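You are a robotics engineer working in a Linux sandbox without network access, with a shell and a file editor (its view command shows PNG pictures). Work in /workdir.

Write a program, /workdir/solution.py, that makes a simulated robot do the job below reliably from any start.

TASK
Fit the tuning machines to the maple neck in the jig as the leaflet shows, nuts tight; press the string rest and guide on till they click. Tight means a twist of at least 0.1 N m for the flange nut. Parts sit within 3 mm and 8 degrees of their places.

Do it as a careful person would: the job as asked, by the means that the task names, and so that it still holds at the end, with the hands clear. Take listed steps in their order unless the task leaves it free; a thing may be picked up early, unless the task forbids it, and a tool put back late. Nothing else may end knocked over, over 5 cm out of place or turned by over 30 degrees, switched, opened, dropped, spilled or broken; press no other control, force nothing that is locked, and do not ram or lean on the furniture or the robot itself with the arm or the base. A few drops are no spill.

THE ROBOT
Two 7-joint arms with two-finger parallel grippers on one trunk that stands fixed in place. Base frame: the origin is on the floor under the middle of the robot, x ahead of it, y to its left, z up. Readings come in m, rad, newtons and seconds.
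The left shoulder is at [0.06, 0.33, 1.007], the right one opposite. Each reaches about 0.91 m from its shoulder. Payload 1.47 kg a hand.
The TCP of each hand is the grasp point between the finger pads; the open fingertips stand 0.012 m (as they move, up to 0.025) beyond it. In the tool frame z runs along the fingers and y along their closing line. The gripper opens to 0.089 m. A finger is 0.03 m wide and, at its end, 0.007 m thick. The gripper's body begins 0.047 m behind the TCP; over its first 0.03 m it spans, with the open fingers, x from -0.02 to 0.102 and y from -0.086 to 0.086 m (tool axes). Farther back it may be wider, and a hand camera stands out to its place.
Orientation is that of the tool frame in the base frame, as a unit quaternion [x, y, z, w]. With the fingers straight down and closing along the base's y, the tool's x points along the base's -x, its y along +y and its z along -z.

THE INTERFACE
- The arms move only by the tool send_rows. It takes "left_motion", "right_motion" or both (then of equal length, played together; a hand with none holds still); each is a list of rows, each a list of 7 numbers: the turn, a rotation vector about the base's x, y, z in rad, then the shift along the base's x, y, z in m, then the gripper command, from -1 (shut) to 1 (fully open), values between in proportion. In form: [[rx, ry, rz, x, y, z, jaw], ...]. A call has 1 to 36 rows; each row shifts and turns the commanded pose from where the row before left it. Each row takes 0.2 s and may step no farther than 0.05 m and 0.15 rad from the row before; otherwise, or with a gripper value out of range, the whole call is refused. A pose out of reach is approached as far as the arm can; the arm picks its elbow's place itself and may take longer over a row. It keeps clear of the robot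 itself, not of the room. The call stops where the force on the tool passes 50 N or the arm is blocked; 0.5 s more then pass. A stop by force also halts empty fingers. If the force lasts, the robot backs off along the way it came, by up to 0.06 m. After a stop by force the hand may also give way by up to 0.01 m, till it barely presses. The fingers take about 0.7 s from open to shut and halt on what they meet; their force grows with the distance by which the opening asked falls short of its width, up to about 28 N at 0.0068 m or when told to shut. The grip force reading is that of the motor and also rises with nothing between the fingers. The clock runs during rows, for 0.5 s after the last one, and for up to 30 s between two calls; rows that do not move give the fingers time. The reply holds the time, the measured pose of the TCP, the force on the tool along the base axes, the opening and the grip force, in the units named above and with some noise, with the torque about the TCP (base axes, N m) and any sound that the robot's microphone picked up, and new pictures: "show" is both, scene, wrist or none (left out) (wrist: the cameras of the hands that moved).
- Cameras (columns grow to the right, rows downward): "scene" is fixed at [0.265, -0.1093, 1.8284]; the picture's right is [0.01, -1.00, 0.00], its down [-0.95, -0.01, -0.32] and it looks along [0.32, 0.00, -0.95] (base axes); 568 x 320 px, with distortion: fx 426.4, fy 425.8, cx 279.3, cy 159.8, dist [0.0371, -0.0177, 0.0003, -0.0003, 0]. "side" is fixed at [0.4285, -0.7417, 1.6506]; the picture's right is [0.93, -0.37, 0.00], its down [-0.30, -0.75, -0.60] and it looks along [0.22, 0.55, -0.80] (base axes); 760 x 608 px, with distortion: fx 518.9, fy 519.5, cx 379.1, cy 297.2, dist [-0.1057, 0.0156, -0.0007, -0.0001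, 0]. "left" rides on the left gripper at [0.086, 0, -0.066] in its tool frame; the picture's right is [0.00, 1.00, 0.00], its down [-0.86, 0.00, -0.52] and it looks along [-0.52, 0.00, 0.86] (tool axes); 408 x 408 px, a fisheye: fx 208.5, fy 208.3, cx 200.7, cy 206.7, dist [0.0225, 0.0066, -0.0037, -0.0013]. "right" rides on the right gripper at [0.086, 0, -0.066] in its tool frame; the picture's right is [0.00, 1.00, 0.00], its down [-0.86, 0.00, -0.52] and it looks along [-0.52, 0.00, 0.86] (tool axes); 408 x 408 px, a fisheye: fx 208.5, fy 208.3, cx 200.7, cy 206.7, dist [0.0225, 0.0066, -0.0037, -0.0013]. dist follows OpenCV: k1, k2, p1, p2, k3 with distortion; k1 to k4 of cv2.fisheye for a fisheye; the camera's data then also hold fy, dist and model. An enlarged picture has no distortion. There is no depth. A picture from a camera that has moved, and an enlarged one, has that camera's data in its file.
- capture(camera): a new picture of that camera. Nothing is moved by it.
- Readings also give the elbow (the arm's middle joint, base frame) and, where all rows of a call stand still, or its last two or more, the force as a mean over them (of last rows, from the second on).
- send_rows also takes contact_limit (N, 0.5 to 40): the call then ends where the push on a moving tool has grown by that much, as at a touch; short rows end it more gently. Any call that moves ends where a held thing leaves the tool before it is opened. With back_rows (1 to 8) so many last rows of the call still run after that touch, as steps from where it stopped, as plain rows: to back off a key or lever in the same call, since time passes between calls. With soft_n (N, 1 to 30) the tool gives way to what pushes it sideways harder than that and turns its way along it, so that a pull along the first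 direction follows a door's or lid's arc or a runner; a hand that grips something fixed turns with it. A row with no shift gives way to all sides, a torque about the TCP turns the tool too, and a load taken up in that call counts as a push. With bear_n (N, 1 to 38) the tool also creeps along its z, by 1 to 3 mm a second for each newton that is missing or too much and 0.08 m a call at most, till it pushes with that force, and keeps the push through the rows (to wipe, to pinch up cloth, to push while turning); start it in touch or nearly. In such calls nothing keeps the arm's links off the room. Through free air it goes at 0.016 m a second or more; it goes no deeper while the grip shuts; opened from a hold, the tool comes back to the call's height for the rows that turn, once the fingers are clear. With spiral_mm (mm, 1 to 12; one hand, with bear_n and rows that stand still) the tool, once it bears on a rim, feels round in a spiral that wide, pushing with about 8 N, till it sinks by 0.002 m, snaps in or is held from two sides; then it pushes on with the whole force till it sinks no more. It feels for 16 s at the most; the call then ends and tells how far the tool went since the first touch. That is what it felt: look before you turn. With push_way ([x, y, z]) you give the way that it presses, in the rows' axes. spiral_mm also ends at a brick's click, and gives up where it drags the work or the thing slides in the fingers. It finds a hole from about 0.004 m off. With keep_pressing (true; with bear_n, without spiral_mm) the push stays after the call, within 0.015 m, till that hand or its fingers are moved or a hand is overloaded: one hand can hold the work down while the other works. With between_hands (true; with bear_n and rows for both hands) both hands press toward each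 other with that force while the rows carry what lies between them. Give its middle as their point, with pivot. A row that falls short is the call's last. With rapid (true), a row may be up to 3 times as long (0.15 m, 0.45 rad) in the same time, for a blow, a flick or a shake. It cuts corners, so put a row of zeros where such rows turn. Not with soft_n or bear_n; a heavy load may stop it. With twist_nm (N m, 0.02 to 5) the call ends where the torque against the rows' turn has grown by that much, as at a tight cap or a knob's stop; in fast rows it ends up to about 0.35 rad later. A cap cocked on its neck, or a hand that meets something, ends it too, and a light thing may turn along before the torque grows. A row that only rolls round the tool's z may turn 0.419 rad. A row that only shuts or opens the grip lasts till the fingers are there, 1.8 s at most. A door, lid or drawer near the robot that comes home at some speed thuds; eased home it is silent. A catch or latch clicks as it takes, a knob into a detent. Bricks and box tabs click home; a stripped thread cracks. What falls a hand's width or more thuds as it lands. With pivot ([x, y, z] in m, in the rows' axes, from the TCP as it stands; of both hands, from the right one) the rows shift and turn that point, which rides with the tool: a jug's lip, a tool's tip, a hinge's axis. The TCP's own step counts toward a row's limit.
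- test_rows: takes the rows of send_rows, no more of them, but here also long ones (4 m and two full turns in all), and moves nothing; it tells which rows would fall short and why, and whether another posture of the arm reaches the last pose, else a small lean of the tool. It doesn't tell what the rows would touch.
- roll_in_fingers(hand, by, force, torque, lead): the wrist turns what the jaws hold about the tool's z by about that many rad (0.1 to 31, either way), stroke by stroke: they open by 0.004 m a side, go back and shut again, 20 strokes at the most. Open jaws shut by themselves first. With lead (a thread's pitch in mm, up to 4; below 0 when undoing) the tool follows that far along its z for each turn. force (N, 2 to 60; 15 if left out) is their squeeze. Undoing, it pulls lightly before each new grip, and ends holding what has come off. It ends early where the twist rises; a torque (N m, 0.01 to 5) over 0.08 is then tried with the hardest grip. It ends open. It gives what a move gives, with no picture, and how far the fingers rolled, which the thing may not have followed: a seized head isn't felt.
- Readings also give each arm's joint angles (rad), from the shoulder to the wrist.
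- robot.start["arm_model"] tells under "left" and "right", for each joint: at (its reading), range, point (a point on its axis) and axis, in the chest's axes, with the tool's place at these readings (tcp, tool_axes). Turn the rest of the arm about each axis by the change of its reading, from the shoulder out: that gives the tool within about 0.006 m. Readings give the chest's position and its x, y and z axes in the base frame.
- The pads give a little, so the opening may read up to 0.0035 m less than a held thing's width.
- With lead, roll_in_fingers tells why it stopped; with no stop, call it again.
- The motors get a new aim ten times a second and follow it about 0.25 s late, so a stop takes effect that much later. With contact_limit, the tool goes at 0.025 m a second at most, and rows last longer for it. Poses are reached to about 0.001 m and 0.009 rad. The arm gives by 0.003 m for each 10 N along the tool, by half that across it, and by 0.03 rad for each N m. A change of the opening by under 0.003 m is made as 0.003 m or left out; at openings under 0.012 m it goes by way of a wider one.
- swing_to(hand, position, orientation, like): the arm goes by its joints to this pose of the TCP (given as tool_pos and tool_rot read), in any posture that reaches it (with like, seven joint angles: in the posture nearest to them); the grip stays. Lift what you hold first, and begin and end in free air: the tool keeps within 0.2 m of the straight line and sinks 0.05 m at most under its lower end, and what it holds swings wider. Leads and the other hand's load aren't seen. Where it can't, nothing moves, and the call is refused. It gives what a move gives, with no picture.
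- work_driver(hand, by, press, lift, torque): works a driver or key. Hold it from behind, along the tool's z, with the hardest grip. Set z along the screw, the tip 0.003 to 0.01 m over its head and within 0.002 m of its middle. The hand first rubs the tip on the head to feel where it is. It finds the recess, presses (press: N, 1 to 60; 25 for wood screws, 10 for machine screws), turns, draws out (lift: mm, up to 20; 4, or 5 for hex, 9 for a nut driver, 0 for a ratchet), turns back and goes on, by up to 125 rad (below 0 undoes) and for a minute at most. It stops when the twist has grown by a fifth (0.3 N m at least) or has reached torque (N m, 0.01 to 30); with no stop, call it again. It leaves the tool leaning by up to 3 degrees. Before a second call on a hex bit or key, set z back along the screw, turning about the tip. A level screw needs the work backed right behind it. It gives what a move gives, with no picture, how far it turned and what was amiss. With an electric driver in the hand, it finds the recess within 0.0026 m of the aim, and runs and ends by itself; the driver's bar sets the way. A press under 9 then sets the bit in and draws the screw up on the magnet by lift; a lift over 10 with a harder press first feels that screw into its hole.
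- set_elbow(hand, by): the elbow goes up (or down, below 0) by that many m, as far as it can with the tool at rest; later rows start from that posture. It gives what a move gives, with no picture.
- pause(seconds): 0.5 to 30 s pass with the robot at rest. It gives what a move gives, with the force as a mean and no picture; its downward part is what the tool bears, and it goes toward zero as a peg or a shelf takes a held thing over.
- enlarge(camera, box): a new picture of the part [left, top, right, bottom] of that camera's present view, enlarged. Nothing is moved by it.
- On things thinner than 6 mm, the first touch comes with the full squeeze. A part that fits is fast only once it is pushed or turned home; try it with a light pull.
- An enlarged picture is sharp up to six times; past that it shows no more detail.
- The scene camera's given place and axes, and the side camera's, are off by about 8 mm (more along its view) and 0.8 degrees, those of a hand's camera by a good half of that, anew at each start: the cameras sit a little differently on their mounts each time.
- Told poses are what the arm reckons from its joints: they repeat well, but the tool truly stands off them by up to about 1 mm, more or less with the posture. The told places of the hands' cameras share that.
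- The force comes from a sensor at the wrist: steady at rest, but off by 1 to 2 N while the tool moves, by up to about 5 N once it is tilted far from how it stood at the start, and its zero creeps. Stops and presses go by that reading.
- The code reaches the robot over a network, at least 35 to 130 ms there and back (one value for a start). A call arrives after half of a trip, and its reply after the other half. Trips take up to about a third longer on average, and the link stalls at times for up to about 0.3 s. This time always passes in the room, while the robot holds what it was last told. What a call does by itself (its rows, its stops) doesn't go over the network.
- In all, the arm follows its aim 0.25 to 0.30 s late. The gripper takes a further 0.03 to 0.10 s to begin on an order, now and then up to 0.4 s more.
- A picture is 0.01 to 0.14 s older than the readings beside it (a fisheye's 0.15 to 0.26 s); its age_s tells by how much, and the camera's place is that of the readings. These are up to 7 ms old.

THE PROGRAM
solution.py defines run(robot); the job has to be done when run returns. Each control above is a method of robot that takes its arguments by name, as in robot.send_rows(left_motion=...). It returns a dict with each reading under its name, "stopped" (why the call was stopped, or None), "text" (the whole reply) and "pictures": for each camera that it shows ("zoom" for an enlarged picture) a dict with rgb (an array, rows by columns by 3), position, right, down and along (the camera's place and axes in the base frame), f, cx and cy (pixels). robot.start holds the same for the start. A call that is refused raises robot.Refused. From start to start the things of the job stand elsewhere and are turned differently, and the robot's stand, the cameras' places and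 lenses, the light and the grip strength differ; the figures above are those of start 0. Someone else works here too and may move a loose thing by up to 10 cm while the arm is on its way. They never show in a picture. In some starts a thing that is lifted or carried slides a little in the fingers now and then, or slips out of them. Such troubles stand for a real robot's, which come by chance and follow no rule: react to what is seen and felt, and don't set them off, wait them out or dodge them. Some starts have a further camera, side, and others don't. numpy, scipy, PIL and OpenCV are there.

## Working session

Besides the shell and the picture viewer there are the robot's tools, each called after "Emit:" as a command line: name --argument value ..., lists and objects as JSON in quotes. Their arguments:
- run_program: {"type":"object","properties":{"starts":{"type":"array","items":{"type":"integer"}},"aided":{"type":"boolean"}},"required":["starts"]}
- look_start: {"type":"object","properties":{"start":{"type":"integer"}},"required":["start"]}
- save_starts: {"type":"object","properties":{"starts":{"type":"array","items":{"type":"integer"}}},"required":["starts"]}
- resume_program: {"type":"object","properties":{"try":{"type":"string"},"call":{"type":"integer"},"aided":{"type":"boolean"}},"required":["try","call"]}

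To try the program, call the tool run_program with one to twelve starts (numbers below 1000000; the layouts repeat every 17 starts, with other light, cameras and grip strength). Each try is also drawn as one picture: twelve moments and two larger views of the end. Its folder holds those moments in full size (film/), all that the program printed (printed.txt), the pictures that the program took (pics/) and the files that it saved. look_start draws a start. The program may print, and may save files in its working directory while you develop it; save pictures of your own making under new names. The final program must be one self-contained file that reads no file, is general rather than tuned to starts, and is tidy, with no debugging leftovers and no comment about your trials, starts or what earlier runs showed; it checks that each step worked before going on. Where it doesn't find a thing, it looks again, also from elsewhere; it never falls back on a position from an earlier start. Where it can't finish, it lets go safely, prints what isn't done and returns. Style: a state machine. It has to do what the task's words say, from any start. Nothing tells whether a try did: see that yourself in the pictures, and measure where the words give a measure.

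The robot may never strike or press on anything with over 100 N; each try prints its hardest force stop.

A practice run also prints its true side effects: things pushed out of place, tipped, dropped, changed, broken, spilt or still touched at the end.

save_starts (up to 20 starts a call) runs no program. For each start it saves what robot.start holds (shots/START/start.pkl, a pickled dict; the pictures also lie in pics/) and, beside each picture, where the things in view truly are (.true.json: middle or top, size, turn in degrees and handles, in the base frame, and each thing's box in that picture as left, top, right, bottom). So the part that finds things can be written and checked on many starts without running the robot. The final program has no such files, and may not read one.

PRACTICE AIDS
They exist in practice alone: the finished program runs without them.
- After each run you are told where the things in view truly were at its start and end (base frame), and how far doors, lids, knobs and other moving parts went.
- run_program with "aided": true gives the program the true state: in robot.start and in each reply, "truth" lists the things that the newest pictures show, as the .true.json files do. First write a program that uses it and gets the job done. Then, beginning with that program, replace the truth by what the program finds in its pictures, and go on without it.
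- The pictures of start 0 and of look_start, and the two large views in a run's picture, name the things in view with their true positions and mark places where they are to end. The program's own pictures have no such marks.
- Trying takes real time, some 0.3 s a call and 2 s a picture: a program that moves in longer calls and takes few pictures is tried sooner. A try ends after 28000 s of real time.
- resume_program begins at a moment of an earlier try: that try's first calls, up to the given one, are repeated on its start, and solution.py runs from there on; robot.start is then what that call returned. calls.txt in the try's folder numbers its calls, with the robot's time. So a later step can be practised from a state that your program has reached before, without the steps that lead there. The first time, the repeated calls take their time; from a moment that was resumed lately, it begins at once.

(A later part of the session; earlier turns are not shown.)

View /workdir/pics/a.png

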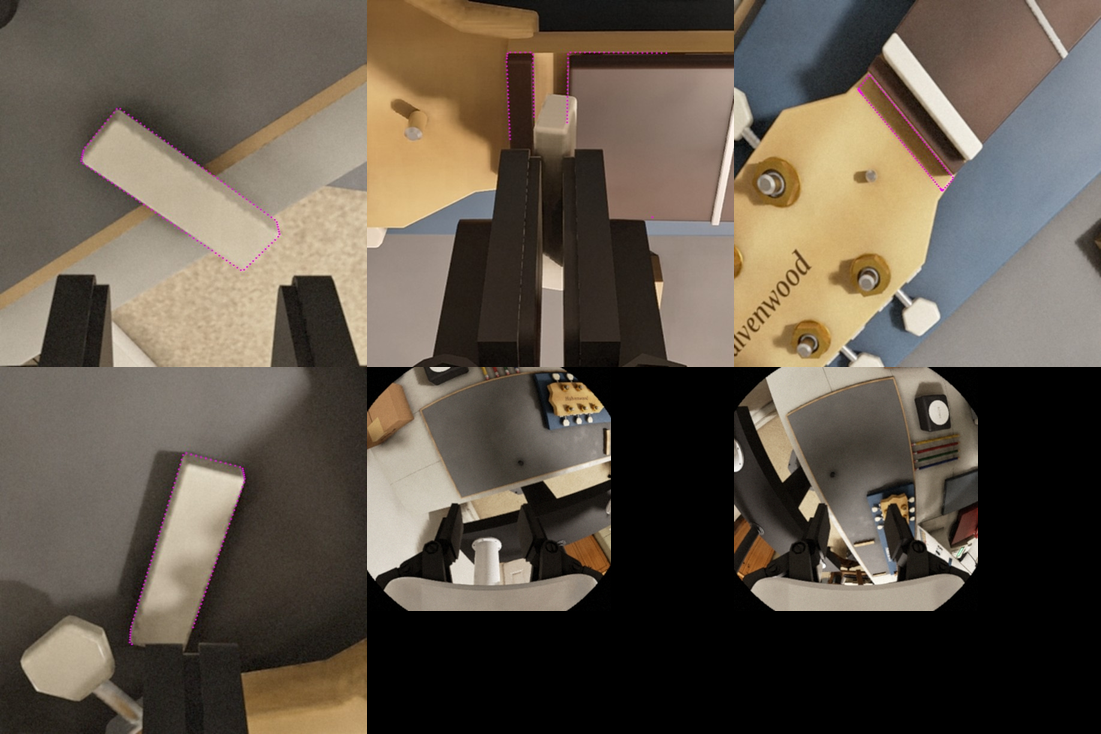

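```bash
cd /workdir; ls; wc -l src/*.py; cat mk.sh res.sh; nproc; uptime
```

```text
ba.py
ba2.py
c5.py
cal5.npy
dims.py
dims2.py
e1.py
e10.py
e11.py
e12.py
e13.py
e14.py
e15.py
e16.py
e17.py
e18.py
e19.py
e2.py
e3.py
e4.py
e5.py
e6.py
e7.py
e8.py
e9.py
g1.py
g2.py
g3.py
lib.py
lib0.py
mk.sh
mont.py
pics
res.sh
runs
shots
solution.py
src
src_v1
start0
t1.py
t2.py
t3.py
t4.py
t5.py
t6.py
t7.py
t8.py
tab.py
tr.py
vis0.py
   95 src/00_head.py
  108 src/10_shapes.py
  205 src/20_vision.py
   49 src/25_find.py
  226 src/27_parts.py
  209 src/30_arm.py
  339 src/40_bench.py
  100 src/45_spanner.py
  549 src/50_job.py
  102 src/dbg.py
 1982 total
#!/bin/bash
# mk.sh exp.py : development build
cat src/[0-8]*.py src/dbg.py "$@" > solution.py; python3 -c "import ast;ast.parse(open('solution.py').read())"; date
#!/bin/bash
# res.sh runfolder call [extra.py] : build a development solution that resumes there
python3 - $1 $2 <<'PY'
import sys,pickle,base64
f='/workdir/runs/'+sys.argv[1]; c=int(sys.argv[2])
name,d=pickle.load(open(f+'/s%04d.pkl'%c,'rb'))
views={v[1]:(open(f+'/v%03d.pkl'%v[1],'rb').read(),open(f+'/v%03d.jpg'%v[1],'rb').read()) for v in d['reference'][1]}
open('/tmp/resume.py','w').write("RESUME=(%d,'%s')\n"%(c,base64.b64encode(pickle.dumps((name,d,views))).decode()))
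print(name)
PY
./mk.sh /tmp/resume.py $3
2
 10:34:59 up  7:33,  0 users,  load average: 0.05, 0.01, 0.00
```

```bash
cd /workdir; cat src/00_head.py src/10_shapes.py src/20_vision.py
```

```text
"""Fits six tuning machines, their nuts, the string guide and the string rest to a guitar neck."""
import contextlib
import copy
import functools
import itertools

import cv2
import numpy as np
from scipy.optimize import least_squares
from scipy.spatial import ConvexHull
from scipy.spatial.transform import Rotation

MM = 1e-3
UP = np.array([0.0, 0.0, 1.0])


class Trouble(Exception):
    """A step cannot be finished."""


# ---------------------------------------------------------------- geometry

def vec(x=0.0, y=0.0, z=0.0):
    """A vector given in millimetres."""
    return np.array([x, y, z], float) * MM


def turn(axis, degrees):
    return Rotation.from_euler(axis, degrees, degrees=True).as_matrix()


def rotvec(matrix):
    return Rotation.from_matrix(matrix).as_rotvec()


def angle_between(a, b):
    """The turn from one set of axes to another, in degrees."""
    return np.degrees(norm(rotvec(b @ a.T)))


def wrap(degrees, period=360.0):
    return (degrees + period / 2) % period - period / 2


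def heading(v):
    return np.degrees(np.arctan2(v[1], v[0]))


def norm(v):
    return np.linalg.norm(v, axis=-1)


class Pose:
    """A rigid placement; a @ b chains two, a(points) maps points."""

    def __init__(self, p=(0.0, 0.0, 0.0), R=np.eye(3)):
        self.p, self.R = np.array(p, float), np.array(R, float)

    def __call__(self, points):
        return np.asarray(points) @ self.R.T + self.p

    def __matmul__(self, other):
        return Pose(self(other.p), self.R @ other.R)

    def inverse(self):
        return Pose(-self.p @ self.R, self.R.T)

    def shifted(self, by):
        return Pose(self.p + by, self.R)

    def raised(self, by):
        return self.shifted(by * UP)

    def twisted(self, twist):
        """Shifted by twist[:3] and turned about its own origin by twist[3:], in outer axes."""
        return Pose(self.p + twist[:3], Rotation.from_rotvec(twist[3:]).as_matrix() @ self.R)

    @property
    def yaw(self):
        return heading(self.R[:, 1]) - 90.0

    @property
    def tilt(self):
        return np.degrees(np.arccos(np.clip(self.R[2, 2], -1.0, 1.0)))


def upright(p, yaw=0.0):
    return Pose(p, turn('z', yaw))


def pointing(yaw, pitch=0.0):
    """Tool axes with the fingers down; a pitch above 0 leans the tool so that its camera rises."""
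    return turn('z', yaw) @ turn('y', 180.0 + pitch)


# ---------------------------------------------------------------- shapes (millimetres)

def box(x0, x1, y0, y1, z0, z1):
    return np.array(list(itertools.product((x0, x1), (y0, y1), (z0, z1))), float)


def lathe(profile, sides=24, phase=0.0):
    """The corners of a body of revolution about z, from (radius, height) pairs."""
    a = np.radians(phase) + np.arange(sides) * 2 * np.pi / sides
    return np.concatenate([np.c_[r * np.cos(a), r * np.sin(a), np.full(sides, z)] for r, z in profile])


def blocked(planes, points, rays, margin):
    """Which of the segments from points along rays pass through a convex solid."""
    gap = points @ planes[:, :3].T + planes[:, 3] + margin
    rate = rays @ planes[:, :3].T
    rate[np.abs(rate) < 1e-12] = 1e-12
    t = -gap / rate
    return np.where(rate > 0, t, 1.0).min(1) > np.where(rate < 0, t, 0.0).max(1).clip(0.0)


def hull_planes(corners):
    return np.unique(ConvexHull(corners).equations.round(7), axis=0)


class Shape:
    """Convex solids and flat rims, kept as points along their edges."""

    def __init__(self, solids, rims=(), step=1.0, outline=False):
        self.outline = outline
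        self.solids = [corners * MM for corners in solids]
        self.planes = [hull_planes(corners) for corners in self.solids]
        edges = []
        for index, corners in enumerate(self.solids):
            hull = ConvexHull(corners)
            normals = hull.equations[:, :3]
            for face, side in itertools.product(range(len(normals)), range(3)):
                other = hull.neighbors[face, side]
                bend = normals[face] @ normals[other]
                if other > face and bend < 0.9999:
                    a, b = corners[np.delete(hull.simplices[face], side)]
                    edges.append((a, b, normals[face], normals[other], index, bend < 0.88 and not outline))
        for rim in rims:
            edges += [(a * MM, b * MM, UP, UP, -1, True) for a, b in zip(rim[:-1], rim[1:])]
        rows = []
        for a, b, *rest in edges:
            count = max(1, round(norm(b - a) / (step * MM)))
            rows += [(a + (b - a) * (i + 0.5) / count, (b - a) / norm(b - a), *rest) for i in range(count)]
        self.points, self.tangents, self.left, self.right, self.solid, self.crease = map(np.array, zip(*rows))

    def only(self, keep):
        """The same solids with just those edge points for which keep holds."""
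        chosen = keep(self.points / MM)
        for name in ('points', 'tangents', 'left', 'right', 'solid', 'crease'):
            setattr(self, name, getattr(self, name)[chosen])
        return self

    def seen_from(self, eye):
        """Indices of the edge points that show from eye, which is given in the shape's frame."""
        rays = eye - self.points
        a, b = (rays * self.left).sum(1) > 0, (rays * self.right).sum(1) > 0
        shown = np.flatnonzero((a != b) | (self.crease & a & b))
        for index, planes in enumerate(self.planes):
            back = rays[shown] * (0.3 if self.outline else 0.0)
            hidden = blocked(planes, self.points[shown] - back, rays[shown] + back, -2e-5 if self.outline else 2e-5)
            shown = shown[~hidden | (self.solid[shown] == index)]
        return shown


def circle(radius, x=0.0, y=0.0, z=0.0):
    ring = lathe([(radius, z)], 32) + [x, y, 0.0]
    return np.r_[ring, ring[:1]]


def rectangle(x, y):
    return np.array([[x, y, 0], [-x, y, 0], [-x, -y, 0], [x, -y, 0], [x, y, 0]], float)


# The jig's frame lies on its plate amid the nests, the neck's on the headstock amid the holes;
# y runs toward the headstock's end. A part's frame lies in the middle of its foot.
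POSTS = np.array([[x, y, 0.0] for y in (-40.0, 0.0, 40.0) for x in (24.0, -24.0)])
HOLE_RADIUS = 5.25
NEST_WALLS = [box(-14.5, -11.5, -14.5, 14.5, 0, 5.8), box(-11.5, 14.5, 11.5, 14.5, 0, 5.8),
              box(-11.5, 14.5, -14.5, -11.5, 0, 5.8), box(11.5, 14.5, 5.1, 11.5, 0, 5.8),
              box(11.5, 14.5, -11.5, -5.1, 0, 5.8)]
NESTS = Shape([(wall + [26.0, y, 0.0]) * [np.sign(x), 1, 1] for x, y, _ in POSTS for wall in NEST_WALLS],
              step=2.5, outline=True)
HOLES = Shape([], [circle(HOLE_RADIUS, x, y) for x, y, _ in POSTS])
TUNER = Shape([box(-10.6, 10.6, -8.7, 12.5, 0.2, 11.6),
               lathe([(4.35, 11.6), (4.35, 32.4), (3.3, 33.5)]),
               lathe([(3.1, 33.5), (3.1, 43.6), (2.05, 44.7)]),
               lathe([(1.75, 12.5), (1.75, 24.1)], 16)[:, [0, 2, 1]] + [0, 0, 6.6],
               np.array([[s * x, y, z] for s in (-1, 1) for z in (5.0, 9.2)
                         for x, y in ((4.7, 24.1), (9.55, 31.85), (6.9, 38.8))])])
NUT = Shape([lathe([(8.9, 0), (8.9, 1.0)]), lathe([(8.1, 1.0), (8.1, 8.1)], 6, 30)], [circle(4.85, z=8.1)], step=0.7)
GUIDE = Shape([lathe([(5.5, 0), (5.5, 9.0)]), lathe([(6.2, 9.0), (6.2, 10.5), (5.2, 11.4)])], step=0.7, outline=True)
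REST = Shape([box(-20.9, 20.9, -2.8, 2.8, 0, 11.6)], outline=True)
FLAT_REST = Shape([box(-20.9, 20.9, -5.8, 5.8, 0, 5.6)], outline=True)
POST = Shape([lathe([(4.35, 0), (4.35, 6.4), (3.3, 7.5)]), lathe([(3.1, 7.5), (3.1, 17.6), (2.05, 18.7)])], step=0.5)
PIN = Shape([lathe([(2.0, 0), (2.0, 6.0), (1.3, 6.8)])], step=0.4, outline=True)
SLOT = Shape([box(-21.2, 21.2, 3.7, 9.0, 0, 3.0), box(-21.3, 21.3, -60, -3.7, 0, 5.0)],
             outline=True).only(lambda points: points[:, 1] > -25)
BOARD = Shape([box(-135, 135, -460, 460, -9, 0)], [rectangle(135 - d, 460 - d) for d in (5, 10, 15)], step=3.0)
PLATE = Shape([box(-67.5, 67.5, -545, 85, -15, 0)], step=3.0)
PLATE_END = Shape([box(-67.5, 67.5, -45, 100, -15, 0)], step=2.0).only(lambda points: points[:, 1] < 70)
HEADSTOCK = Shape([box(-37, 37, -100, 80, -14, 0), box(-22, 22, -200, -88.8, 0, 11)], step=3.0)


# ---------------------------------------------------------------- pictures

CAMERA_MOUNT = Pose([0.0864, 0.0, -0.0666], turn('y', -31.245) @ turn('z', 90.0))
FREE = np.eye(6)
SLIDING = FREE[:, [0, 1]]
PLANAR = FREE[:, [0, 1, 5]]
LEVEL = FREE[:, [0, 1, 2, 5]]
TUMBLING = FREE[:, [0, 1, 3, 4, 5]]


class Lens:
    """Maps between points in a camera's frame and pixels."""

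    def __init__(self, data):
        self.f = np.array([data['f'], data.get('fy', data['f'])])
        self.centre = np.array([data['cx'], data['cy']])
        self.size = np.array(data['rgb'].shape[1::-1])
        self.bend = np.array(data['dist'], float) if data.get('model') == 'fisheye' else None

    def project(self, v):
        if self.bend is None:
            return v[..., :2] / np.maximum(v[..., 2:], 1e-6) * self.f + self.centre
        r = np.maximum(norm(v[..., :2]), 1e-12)
        angle = np.minimum(np.arctan2(r, v[..., 2]), 1.4)
        radius = angle * (1 + sum(k * angle ** (2 * i + 2) for i, k in enumerate(self.bend)))
        return v[..., :2] * (radius / r)[..., None] * self.f + self.centre

    def covers(self, pixels):
        return ((pixels > 3) & (pixels < self.size - 4)).all(-1)


def cover(mask, pixels, border):
    """Clears the convex patch that the pixels span in a mask, with a border round it."""
    outline = cv2.convexHull(np.round(pixels.clip(-9999, 9999)).astype(np.int32))
    cv2.fillConvexPoly(mask, outline, 0)
    cv2.polylines(mask, [outline], True, 0, border)


class View:
    """A picture from a hand's camera, with the pose that the tool had."""

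    def __init__(self, data, tcp, mount, opening):
        self.rgb, self.lens = data['rgb'], Lens(data)
        axes = Rotation.from_matrix(np.array([data['right'], data['down'], data['along']]).T).as_matrix()
        self.tool = Pose(tcp, axes @ CAMERA_MOUNT.R.T)
        self.camera = self.tool @ mount
        self.tones = cv2.GaussianBlur(np.sqrt(self.rgb.astype(np.float32) / 255 + 0.01), (0, 0), 0.9)
        self.screens = [hull_planes(self.tool(corners)) for corners in hand_solids(opening)]

    def project(self, points):
        return self.lens.project((np.asarray(points) - self.camera.p) @ self.camera.R)

    def cast(self, points, z):
        """Where the lines of sight through the points meet that height."""
        rays = points - self.camera.p
        return self.camera.p + rays * (z - self.camera.p[2]) / rays[..., 2:]

    def scale(self, point):
        """Pixels to the metre at that point."""
        return self.lens.f[0] / ((point - self.camera.p) @ self.camera.R[:, 2])

    def behind(self, *things):
        """The same view, minding that these placed shapes hide what lies behind them."""
        view = copy.copy(self)
        view.screens = self.screens + [hull_planes(pose(solid)) for shape, pose in things for solid in shape.solids]
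        return view

    def without(self, *things):
        """The same view with these placed shapes painted out."""
        view, kept = copy.copy(self), np.ones(self.tones.shape[:2], np.float32)
        for shape, pose in things:
            for solid in shape.solids:
                cover(kept, self.project(pose(solid)), 9)
        around = cv2.GaussianBlur(self.tones * kept[..., None], (0, 0), 12)
        around /= cv2.GaussianBlur(kept, (0, 0), 12)[..., None] + 1e-6
        share = cv2.GaussianBlur(kept, (0, 0), 2)[..., None]
        view.tones = share * self.tones + (1 - share) * around
        return view

    def shows(self, points):
        """Which points lie in the picture and are not behind the hand or another screen."""
        shown = self.lens.covers(self.project(points))
        for planes in self.screens:
            shown &= ~blocked(planes, points, self.camera.p - points, 0.0)
        return shown

    def sample(self, image, pixels):
        pixels = pixels.astype(np.float32)
        return cv2.remap(image, pixels[..., 0], pixels[..., 1], cv2.INTER_LINEAR, borderMode=cv2.BORDER_REPLICATE)

    def edges(self, shape, pose):
        """Indices, places and picture directions of those of a shape's edge points that show."""
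        index = shape.seen_from(pose.inverse()(self.camera.p))
        index = index[self.shows(pose(shape.points[index]))]
        points = pose(shape.points[index])
        along = self.project(points + shape.tangents[index] @ pose.R.T * 1e-4) - self.project(points)
        return index, points, along / (norm(along)[:, None] + 1e-12)

    def snap(self, points, along, reach):
        """For each point the nearest clear edge across it: where it lies, its normal and its weight."""
        pixels, across = self.project(points), along[:, ::-1] * [-1, 1]
        steps = np.arange(-reach - 1, reach + 1.01, 0.5)
        line = pixels[:, None] + across[:, None] * steps[:, None]
        tones = np.mean([self.sample(self.tones, line + k * along[:, None]) for k in (-2, 0, 2)], 0)
        slope = norm(tones[:, 2:] - tones[:, :-2])
        before, middle, after, steps = slope[:, :-2], slope[:, 1:-1], slope[:, 2:], steps[2:-2]
        merit = ((middle >= before) & (middle >= after)) * np.minimum(middle, 0.06) * np.exp(-(steps / reach) ** 2)
        pick = np.arange(len(points)), merit.argmax(1)
        curve = np.minimum(before[pick] - 2 * middle[pick] + after[pick], -1e-9)
        offset = steps[pick[1]] + np.clip(0.25 * (before[pick] - after[pick]) / curve, -0.5, 0.5)
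        weight = np.minimum(middle[pick] / 0.04, 1.0) ** 2 * (merit[pick] > 0)
        return pixels + across * offset[:, None], across, weight


def finger_reach(opening):
    """How far the fingertips stand beyond the TCP at that opening."""
    return np.interp(opening / MM, (0, 8, 14, 30, 42, 55, 70, 89), (24.4, 25.0, 25.2, 25.0, 23.8, 21.9, 18.9, 12.1)) * MM


@functools.lru_cache
def hand_solids(opening):
    """The fingers, their links and the gripper's body, a little oversize, in the tool's frame."""
    half, tip = opening / MM / 2, finger_reach(opening) / MM
    finger = [box(-15.5, 15.5, half - 0.3, half + 7.5, tip - 45, tip + 0.3),
              np.r_[box(-11, 11, half, half + 14, tip - 14, tip - 13), box(-11, 11, half, half + 17, tip - 45, tip - 44)],
              np.r_[box(-21, 21, half, half + 21, tip - 34, tip - 33), box(-21, 21, 5, half + 50, -50, -49)]]
    return [c * [1, side, 1] * MM for c in finger for side in (-1, 1)] + [box(-40, 35, -50, 50, -100, -45) * MM]


@functools.lru_cache
def hand_planes(opening):
    """The faces of the hand's solids, of its camera and of the wrist."""
    camera, wrist = box(30, 106, -20, 20, -100, -47) * MM, box(-48, 48, -48, 48, -290, -100) * MM
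    return [hull_planes(corners) for corners in hand_solids(opening) + [camera, wrist]]


def refine(views, shape, pose, freedom, reaches=(6, 4, 3, 2)):
    """Moves a shape within its freedom till its edges lie on the pictures' edges."""
    for reach in reaches:
        matches = []
        for view in views:
            index, points, along = view.edges(shape, pose)
            if len(index):
                matches.append((view, shape.points[index], *view.snap(points, along, reach)))
        if not matches:
            break
        strength = np.concatenate([match[4] for match in matches])

        def misses(trial):
            return np.concatenate([((view.project(trial(points)) - found) * across).sum(1)
                                   for view, points, found, across, _ in matches])

        for _ in range(4):
            miss = misses(pose)
            slopes = np.array([misses(pose.twisted(1e-5 * way)) - miss for way in freedom.T]).T / 1e-5
            weighted = slopes.T * strength / (1 + (miss / (0.3 * reach)) ** 2)
            damping = np.diag(1e6 * norm(freedom[:3].T) ** 2 + 100.0)
            pose = pose.twisted(-freedom @ np.linalg.solve(weighted @ slopes + damping, weighted @ miss))
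    return pose


def support(views, shape, pose):
    """The share of a shape's showing edges that the pictures bear out."""
    votes = []
    for view in views:
        index, points, along = view.edges(shape, pose)
        if len(index):
            found, _, weight = view.snap(points, along, 4)
            slack = max(0.8, 0.2 * MM * view.scale(pose.p))
            votes.append(np.sqrt(weight) * np.exp(-0.5 * (norm(found - view.project(points)) / slack) ** 2))
    return float(np.concatenate(votes).mean()) if votes else 0.0


def edge_field(tones, blur):
    """At each pixel the cosine and sine of twice the edge's normal, weighted by how clear the edge is."""
    tones = cv2.GaussianBlur(tones, (0, 0), blur)
    gx, gy = cv2.Sobel(tones, cv2.CV_32F, 1, 0) / 8, cv2.Sobel(tones, cv2.CV_32F, 0, 1) / 8
    xx, xy, yy = (gx * gx).sum(2), (gx * gy).sum(2), (gy * gy).sum(2)
    return np.dstack([xx - yy, 2 * xy]) / (xx + yy + 0.006 ** 2)[..., None]


def search(view, shape, poses, radius, step, keep):
    """Slides a shape level about each of the poses and returns the places where it fits best."""
    field = edge_field(view.tones, max(0.5, 0.5 * step * view.scale(poses[0].p)))
    line = np.arange(-radius, radius + step / 2, step)
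    shifts = np.array([[x, y, 0.0] for x in line for y in line if np.hypot(x, y) <= radius + step / 2])
    found = []
    for pose in poses:
        index, points, along = view.edges(shape, pose)
        if len(index) < 20:
            continue
        few = slice(None, None, len(index) // 100 + 1)
        points, (tx, ty) = points[few], along[few].T
        seen = view.sample(field, view.project(shifts[:, None] + points))
        merit = (seen[..., 0] * (ty * ty - tx * tx) - seen[..., 1] * 2 * tx * ty).mean(1)
        found.append((merit.max(), pose.shifted(shifts[merit.argmax()])))
    return [pose for _, pose in sorted(found, key=lambda entry: -entry[0])[:keep]]


def locate(view, shape, poses, radius, freedom, step=0.7 * MM, keep=3):
    """The best fit of a shape near the poses, with its support."""
    fits = [refine([view], shape, pose, freedom) for pose in search(view, shape, poses, radius, step, keep) + poses[:1]]
    return max(((pose, support([view], shape, pose)) for pose in fits), key=lambda fit: fit[1])
```

```bash
cd /workdir; cat src/25_find.py src/27_parts.py
```

```text
# ---------------------------------------------------------------- finding things

def grid(xs, ys):
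    return np.stack(np.meshgrid(xs, ys, 0.0, indexing='ij'), -1)[:, :, 0]


def plan_view(view, frame, xs, ys):
    """The picture as seen from straight above, on a grid in a level frame, and where it is valid."""
    pixels = view.project(frame(grid(xs, ys)))
    return view.sample(view.rgb, pixels).astype(np.float32), view.lens.covers(pixels)


def find_headstock(view, heights):
    """The place where six dark spots on maple best match the holes, and how well they do."""
    step = 1.5 * MM
    xs, ys = np.arange(0.2, 0.9, step), np.arange(-0.35, 0.45, step)
    best = 0.0, None
    for z in heights:
        rgb, valid = plan_view(view, Pose(z * UP), xs, ys)
        around = cv2.morphologyEx(cv2.GaussianBlur(rgb, (0, 0), 1.0), cv2.MORPH_CLOSE, np.ones((11, 11)))
        maple = valid & (around[..., 0] > 1.3 * around[..., 2]) & (around[..., 0] > 40)
        spots = maple * (1 - cv2.GaussianBlur(rgb[..., 0], (0, 0), 1.5) / (around[..., 0] + 1))
        for yaw in range(-45, 46, 3):
            shifts = np.round(POSTS @ turn('z', yaw).T * MM / step).astype(int)[:, :2]
            match = np.min([np.roll(spots, -shift, (0, 1)) for shift in shifts], 0)
            i, j = np.unravel_index(match.argmax(), match.shape)
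            if match[i, j] > best[0]:
                best = match[i, j], upright([xs[i], ys[j], z], yaw)
    return best


def fit_holes(view, guess, radius):
    """The headstock's pose in one picture, and its support."""
    trials = [guess.raised(z * MM) @ upright(vec(), yaw) for z in (-12, -6, 0, 6, 12) for yaw in (-3, 0, 3)]
    return locate(view, HOLES, trials, radius, FREE)


def fit_mount(sightings, mount, neck):
    """The camera's true place on its hand, and the neck's pose, from sightings of the holes."""
    def misses(x):
        holes = neck.twisted(LEVEL @ x[6:])(POSTS * MM)
        return np.concatenate([(view.lens.project((view.tool @ mount.twisted(x[:6])).inverse()(holes))
                                - view.project(seen(POSTS * MM))).ravel() / view.scale(seen.p) / (0.2 * MM)
                               for view, seen in sightings] + [x[:3] / vec(6, 6, 1), x[3:6] / 0.01])

    fit = least_squares(misses, np.zeros(10), x_scale=1e-3, loss='soft_l1')
    return mount.twisted(fit.x[:6]), neck.twisted(LEVEL @ fit.x[6:]), np.sqrt(np.mean(fit.fun ** 2)) * 0.2 * MM


# ---------------------------------------------------------------- loose parts

BOARD_HALF = vec(135, 460, 0)
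BOARD_THICKNESS = 9 * MM
FLANGE_RADIUS = 8.9 * MM


def brass(rgb, mat):
    red, green, blue = np.moveaxis(rgb / mat, -1, 0)
    return (red - blue > 0.4 * (red + blue)) & (green < 0.85 * red) & (green > 0.4 * red)


def pale(rgb, mat):
    ratio = rgb / mat
    return (ratio.min(-1) > 1.25) & (ratio.min(-1) > 0.7 * ratio.max(-1))


def dark(rgb, mat):
    """Dark spots, but not dark lines or areas."""
    grey = cv2.GaussianBlur(rgb.mean(-1), (0, 0), 2.5)
    lines = np.ones((1, 35)), np.ones((35, 1)), np.eye(25), np.eye(25)[::-1]
    around = np.min([cv2.morphologyEx(grey, cv2.MORPH_CLOSE, np.uint8(line)) for line in lines], 0)
    return np.clip(5 * (1 - grey / (around + 1)), 0, 1) * (grey < 0.75 * mat.mean(-1))


class Kind:
    """A sort of part, with lengths given in millimetres.

    count: how many the kit has.
    width, opening, height: what the jaws close on, how far they open for it and how high their tips stay.
    period: the turn about z after which it looks the same; 0 for a round part.
    colour, patch: a test for a telling colour, and points of its top that have it.
    least, sure: how well a survey and a close picture must bear it out.
    lies, waist: the tilts and rolls at which it rests when it has fallen over, and where on its axis to take it then.
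    guises: the kinds that are the same part, on one of its faces or another.
    """

    def __init__(self, name, shape, count, width, opening, height=0.0, period=360, colour=None, patch=(),
                 least=1.0, sure=1.0, lies=(), waist=0.0):
        self.name, self.shape, self.count, self.period, self.guises = name, shape, count, period, [self]
        self.width, self.opening, self.height = width * MM, opening * MM, height * MM
        self.colour, self.patch, self.least, self.sure = colour, np.array(patch, float) * MM, least, sure
        self.lies, self.waist = lies, waist * MM
        self.freedom = PLANAR if period else SLIDING
        self.middle = (shape.points.min(0) + shape.points.max(0)) / 2
        self.radius = norm(shape.points - self.middle).max()

    def hold(self, yaw, pitch=0.0, offset=0.0):
        """The tool's pose in the part's frame; leaning fingers take the part by their lower corner."""
        R, side = pointing(0.0, pitch), np.copysign(1.0, pitch)
        inset = np.clip(1.2 / np.tan(np.radians(abs(pitch) + 1e-6)), 5.0, 15.0)
        corner = R @ (vec(-15.0 * side) + finger_reach(self.width) * UP)
        return upright(vec(), yaw) @ Pose(vec(inset * side + offset) + self.height * UP - corner, R)

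    def holds(self, yaws, pitches=(0, 8, 16, 24, 28, -8, -16), offsets=()):
        """Ways to hold the part, each with a measure of how awkward it is."""
        ways = [(pitch, 0.0) for pitch in pitches] + [(0, offset) for offset in offsets]
        return [(self.hold(yaw, pitch, offset), max(pitch, -1.5 * pitch) / 6 + abs(offset) / 5)
                for yaw in yaws for pitch, offset in ways]

    def resting(self, spot, R):
        """The pose in which the part, so turned, rests on a spot."""
        return Pose(spot - min(0.0, (self.shape.points @ R[2]).min()) * UP, R)


class Part:
    """A part where it was seen, and how well the pictures bore that out."""

    def __init__(self, kind, pose, merit=1.0):
        self.kind, self.pose, self.merit = kind, pose, merit

    @property
    def points(self):
        return self.pose(self.kind.shape.points)

    @property
    def placed(self):
        return self.kind.shape, self.pose

    @property
    def sure(self):
        return self.merit >= self.kind.sure

    @property
    def toppled(self):
        return self.pose.tilt > 60.0


BAR = [(x, 0, 5) for x in range(-17, 18, 4)]
TUNERS = Kind('tuner', TUNER, 6, 8.7, 18, 13.0, 360, pale, [(x, y, 9) for x in (-4, 4) for y in (28, 35)], 0.5, 0.42,
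              lies=[(90, 90), (90, -90), (103, 90), (103, -90), (95, 0), (136, 180)], waist=18)
NUTS = Kind('nut', NUT, 6, 13.9, 23, 2.3, 60, brass, lathe([(6.2, 8)], 12), 0.28, 0.6,
            lies=[(105, 0), (180, 0)], waist=5)
GUIDES = Kind('string guide', GUIDE, 1, 12.5, 22, 2.3, 0, dark, lathe([(4, 11)], 8), 0.3, 0.65,
              lies=[(86, 0), (180, 0)], waist=5)
RESTS = Kind('string rest', REST, 1, 6.1, 18, 7.0, 180, pale, BAR, 0.6, 0.5)
FLAT_RESTS = Kind('string rest', FLAT_REST, 1, 42.0, 52, 2.0, 180, pale, BAR, 0.6, 0.5)
RESTS.guises = FLAT_RESTS.guises = [RESTS, FLAT_RESTS]
NECKS = Kind('neck', HEADSTOCK, 1, 47.6, 68)


def beyond_edge(board, point):
    """How far a point lies outside the board's nearest edge, and the level way out across that edge."""
    local = board.inverse()(point)
    axis = np.argmax((np.abs(local) - BOARD_HALF)[:2])
    return abs(local[axis]) - BOARD_HALF[axis], board.R[:, axis] * np.sign(local[axis])


class Survey:
    """Pictures taken from one place, joined to a plan of the board's end at the height of the parts' tops."""

    def __init__(self, views, board):
        self.views, self.frame = views, board @ Pose(vec(-175, 185, 9))
        xs, ys = np.arange(365) * MM, np.arange(325) * MM
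        self.rgb, self.free = np.zeros((len(xs), len(ys), 3), np.float32), np.zeros((len(xs), len(ys)), np.uint8)
        for view in views:
            rgb, valid = plan_view(view, self.frame, xs, ys)
            self.rgb[valid], self.free[valid] = rgb[valid], 1
        self.field = edge_field(np.sqrt(self.rgb / 255 + 0.01), 1.0) * cv2.erode(self.free, np.ones((7, 7)))[..., None]
        self.beyond = (np.abs((board.inverse() @ self.frame)(grid(xs, ys))) - BOARD_HALF)[..., :2].max(-1)
        on_mat = (self.beyond < -3 * MM) & (self.free > 0)
        mat = np.where(on_mat[..., None], self.rgb, np.median(self.rgb[on_mat], 0))
        self.mat = cv2.medianBlur(mat.astype(np.uint8), 71) + 1.0

    def matched(self, image, points, weights):
        """The weighted mean of the image at the points, for every shift of them."""
        stencil = np.zeros((91, 91), np.float32)
        np.add.at(stencil, tuple(np.round(points[:, :2] / MM).astype(int).T + 45), weights / len(points))
        return cv2.filter2D(image.astype(np.float32), -1, stencil, borderType=cv2.BORDER_CONSTANT)

    def merits(self, kind, pose, coloured):
        """For each place, how well the edges, along and across, and the colour of a part so turned match the plan."""
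        shown = kind.shape.seen_from(pose.inverse()(UP))
        points, (tx, ty, _) = pose(kind.shape.points[shown]), (kind.shape.tangents[shown] @ pose.R.T).T
        top = np.abs(points[:, 2] - 9 * MM) < 5 * MM
        along = np.abs(kind.shape.tangents[shown, 0]) > 0.7
        edges = [self.matched(self.field[..., 0], points[side], (tx * tx - ty * ty)[side])
                 - self.matched(self.field[..., 1], points[side], (2 * tx * ty)[side])
                 for side in (top & along, top & ~along)]
        return np.sqrt(np.prod(np.clip(edges, 0, 1), 0)) * self.matched(coloured, pose(kind.patch), 1.0)

    def claim(self, part):
        """Marks what the part covers in the plan as taken."""
        for solid in part.kind.shape.solids:
            spots = self.frame.inverse()(self.views[0].cast(part.pose(solid), self.frame.p[2])) / MM
            cover(self.free, spots[:, 1::-1], 5)

    def find(self, kind, count, avoid=(), strictness=1.0):
        """Up to so many parts of that kind on or close by the board, the clearest first, but none at the spots to avoid."""
        if count <= 0:
            return []
        coloured = kind.colour(self.rgb, self.mat) * self.free
        trials = [(guise, upright(vec(), yaw)) for guise in kind.guises for yaw in range(0, kind.period or 1, 6)]
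        merits = np.array([self.merits(guise, pose, coloured) for guise, pose in trials])
        best, which, parts = merits.max(0) * (self.beyond < 18 * MM), merits.argmax(0), []
        for spot in avoid:
            i, j, _ = self.frame.inverse()(spot) / MM
            cv2.circle(best, (int(j), int(i)), 8, 0.0, -1)
        while len(parts) < count and best.max() > strictness * kind.least:
            i, j = np.unravel_index(best.argmax(), best.shape)
            guise, pose = trials[which[i, j]]
            pose = refine(self.views, guise.shape, self.frame @ Pose(vec(i, j, -9), pose.R), guise.freedom)
            parts.append(Part(guise, pose, best[i, j]))
            self.claim(parts[-1])
            cv2.circle(best, (int(j), int(i)), 12, 0.0, -1)
            best *= self.free
        return parts


def changes(before, after, frame):
    """The spots of a level plan at which the later picture shows something new, each with its size."""
    plan = frame(grid(np.arange(-0.16, 0.3, 2 * MM), np.arange(-0.06, 0.56, 2 * MM)))
    old, new = (view.sample(view.tones, view.project(plan)) for view in (before, after))
    near = np.ones((3, 3))
    differs = np.maximum(new - cv2.dilate(old, near), cv2.erode(old, near) - new).max(-1) > 0.05
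    has_edges = cv2.morphologyEx(new, cv2.MORPH_GRADIENT, np.ones((5, 5))).max(-1) > 0.1
    points = plan[differs & has_edges]
    points, spots = points[before.shows(points) & after.shows(points)], []
    while len(points) > 5 and len(spots) < 6:
        trials = points[::len(points) // 500 + 1]
        close = norm(points - trials[:, None]) < 14 * MM
        patch = points[close[close.sum(1).argmax()]]
        spots.append((len(patch), patch.mean(0)))
        points = points[norm(points - patch.mean(0)) > 28 * MM]
    return spots


def stances(part, board):
    """The ways in which a surveyed part may stand: kind, trial poses and their range beyond the board's edge."""
    beyond, out = beyond_edge(board, part.pose.p)
    for kind in part.kind.guises:
        yaws = {0: [0], 60: range(0, 60, 10)}.get(kind.period, (-5, 0, 5))
        poses = [part.pose @ upright(vec(), yaw) for yaw in yaws]
        yield kind, poses, (-np.inf, 2 * MM)
        if beyond > -8 * MM:
            yield kind, [pose.raised(-BOARD_THICKNESS) for pose in poses], (4 * MM, np.inf)
        if beyond > -8 * MM and kind is NUTS:
            for tilt in np.radians((31, 37, 43, 49, 55)):
                lean = np.r_[(FLANGE_RADIUS * np.sin(tilt) - BOARD_THICKNESS) * UP, np.cross(UP, out) * tilt]
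                yield kind, [pose.twisted(lean) for pose in poses], (-3 * MM, 11 * MM)


def inspect(view, part, board):
    """What a close picture makes of a surveyed part."""
    view, fits = view.behind((BOARD, board.raised(-1.5 * MM))), [Part(part.kind, part.pose, 0.0)]
    for kind, poses, (low, high) in stances(part, board):
        pose, merit = locate(view, kind.shape, poses, 13 * MM, kind.freedom, keep=2)
        if low < beyond_edge(board, pose.p)[0] < high:
            fits.append(Part(kind, pose, merit))
    return max(fits, key=lambda fit: fit.merit)


def identify(view, kind, spot):
    """The best fit, near a spot and resting at its height, of a part that may stand or lie in any way."""
    fits = []
    for guise, (tilt, roll) in itertools.product(kind.guises, [(0, 0), *kind.lies]):
        yaws = range(0, (kind.period or 1) if tilt % 180 == 0 else 360, 10)
        turns = [turn('z', yaw) @ turn('x', tilt) @ turn('z', roll) for yaw in yaws]
        poses = [guise.resting(spot - R @ guise.middle * [1, 1, 0], R) for R in turns]
        pose, merit = locate(view, guise.shape, poses, 28 * MM, TUMBLING if kind is TUNERS else PLANAR, step=MM)
        R = pose.R if pose.tilt > 8.0 else turn('z', pose.yaw)
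        fits.append(Part(guise, Pose(view.cast(pose.p, guise.resting(spot, R).p[2]), R), merit))
        log('  lie', tilt, roll, merit, pose)
    return max(fits, key=lambda fit: fit.merit + 0.1 * (not fit.toppled))
```

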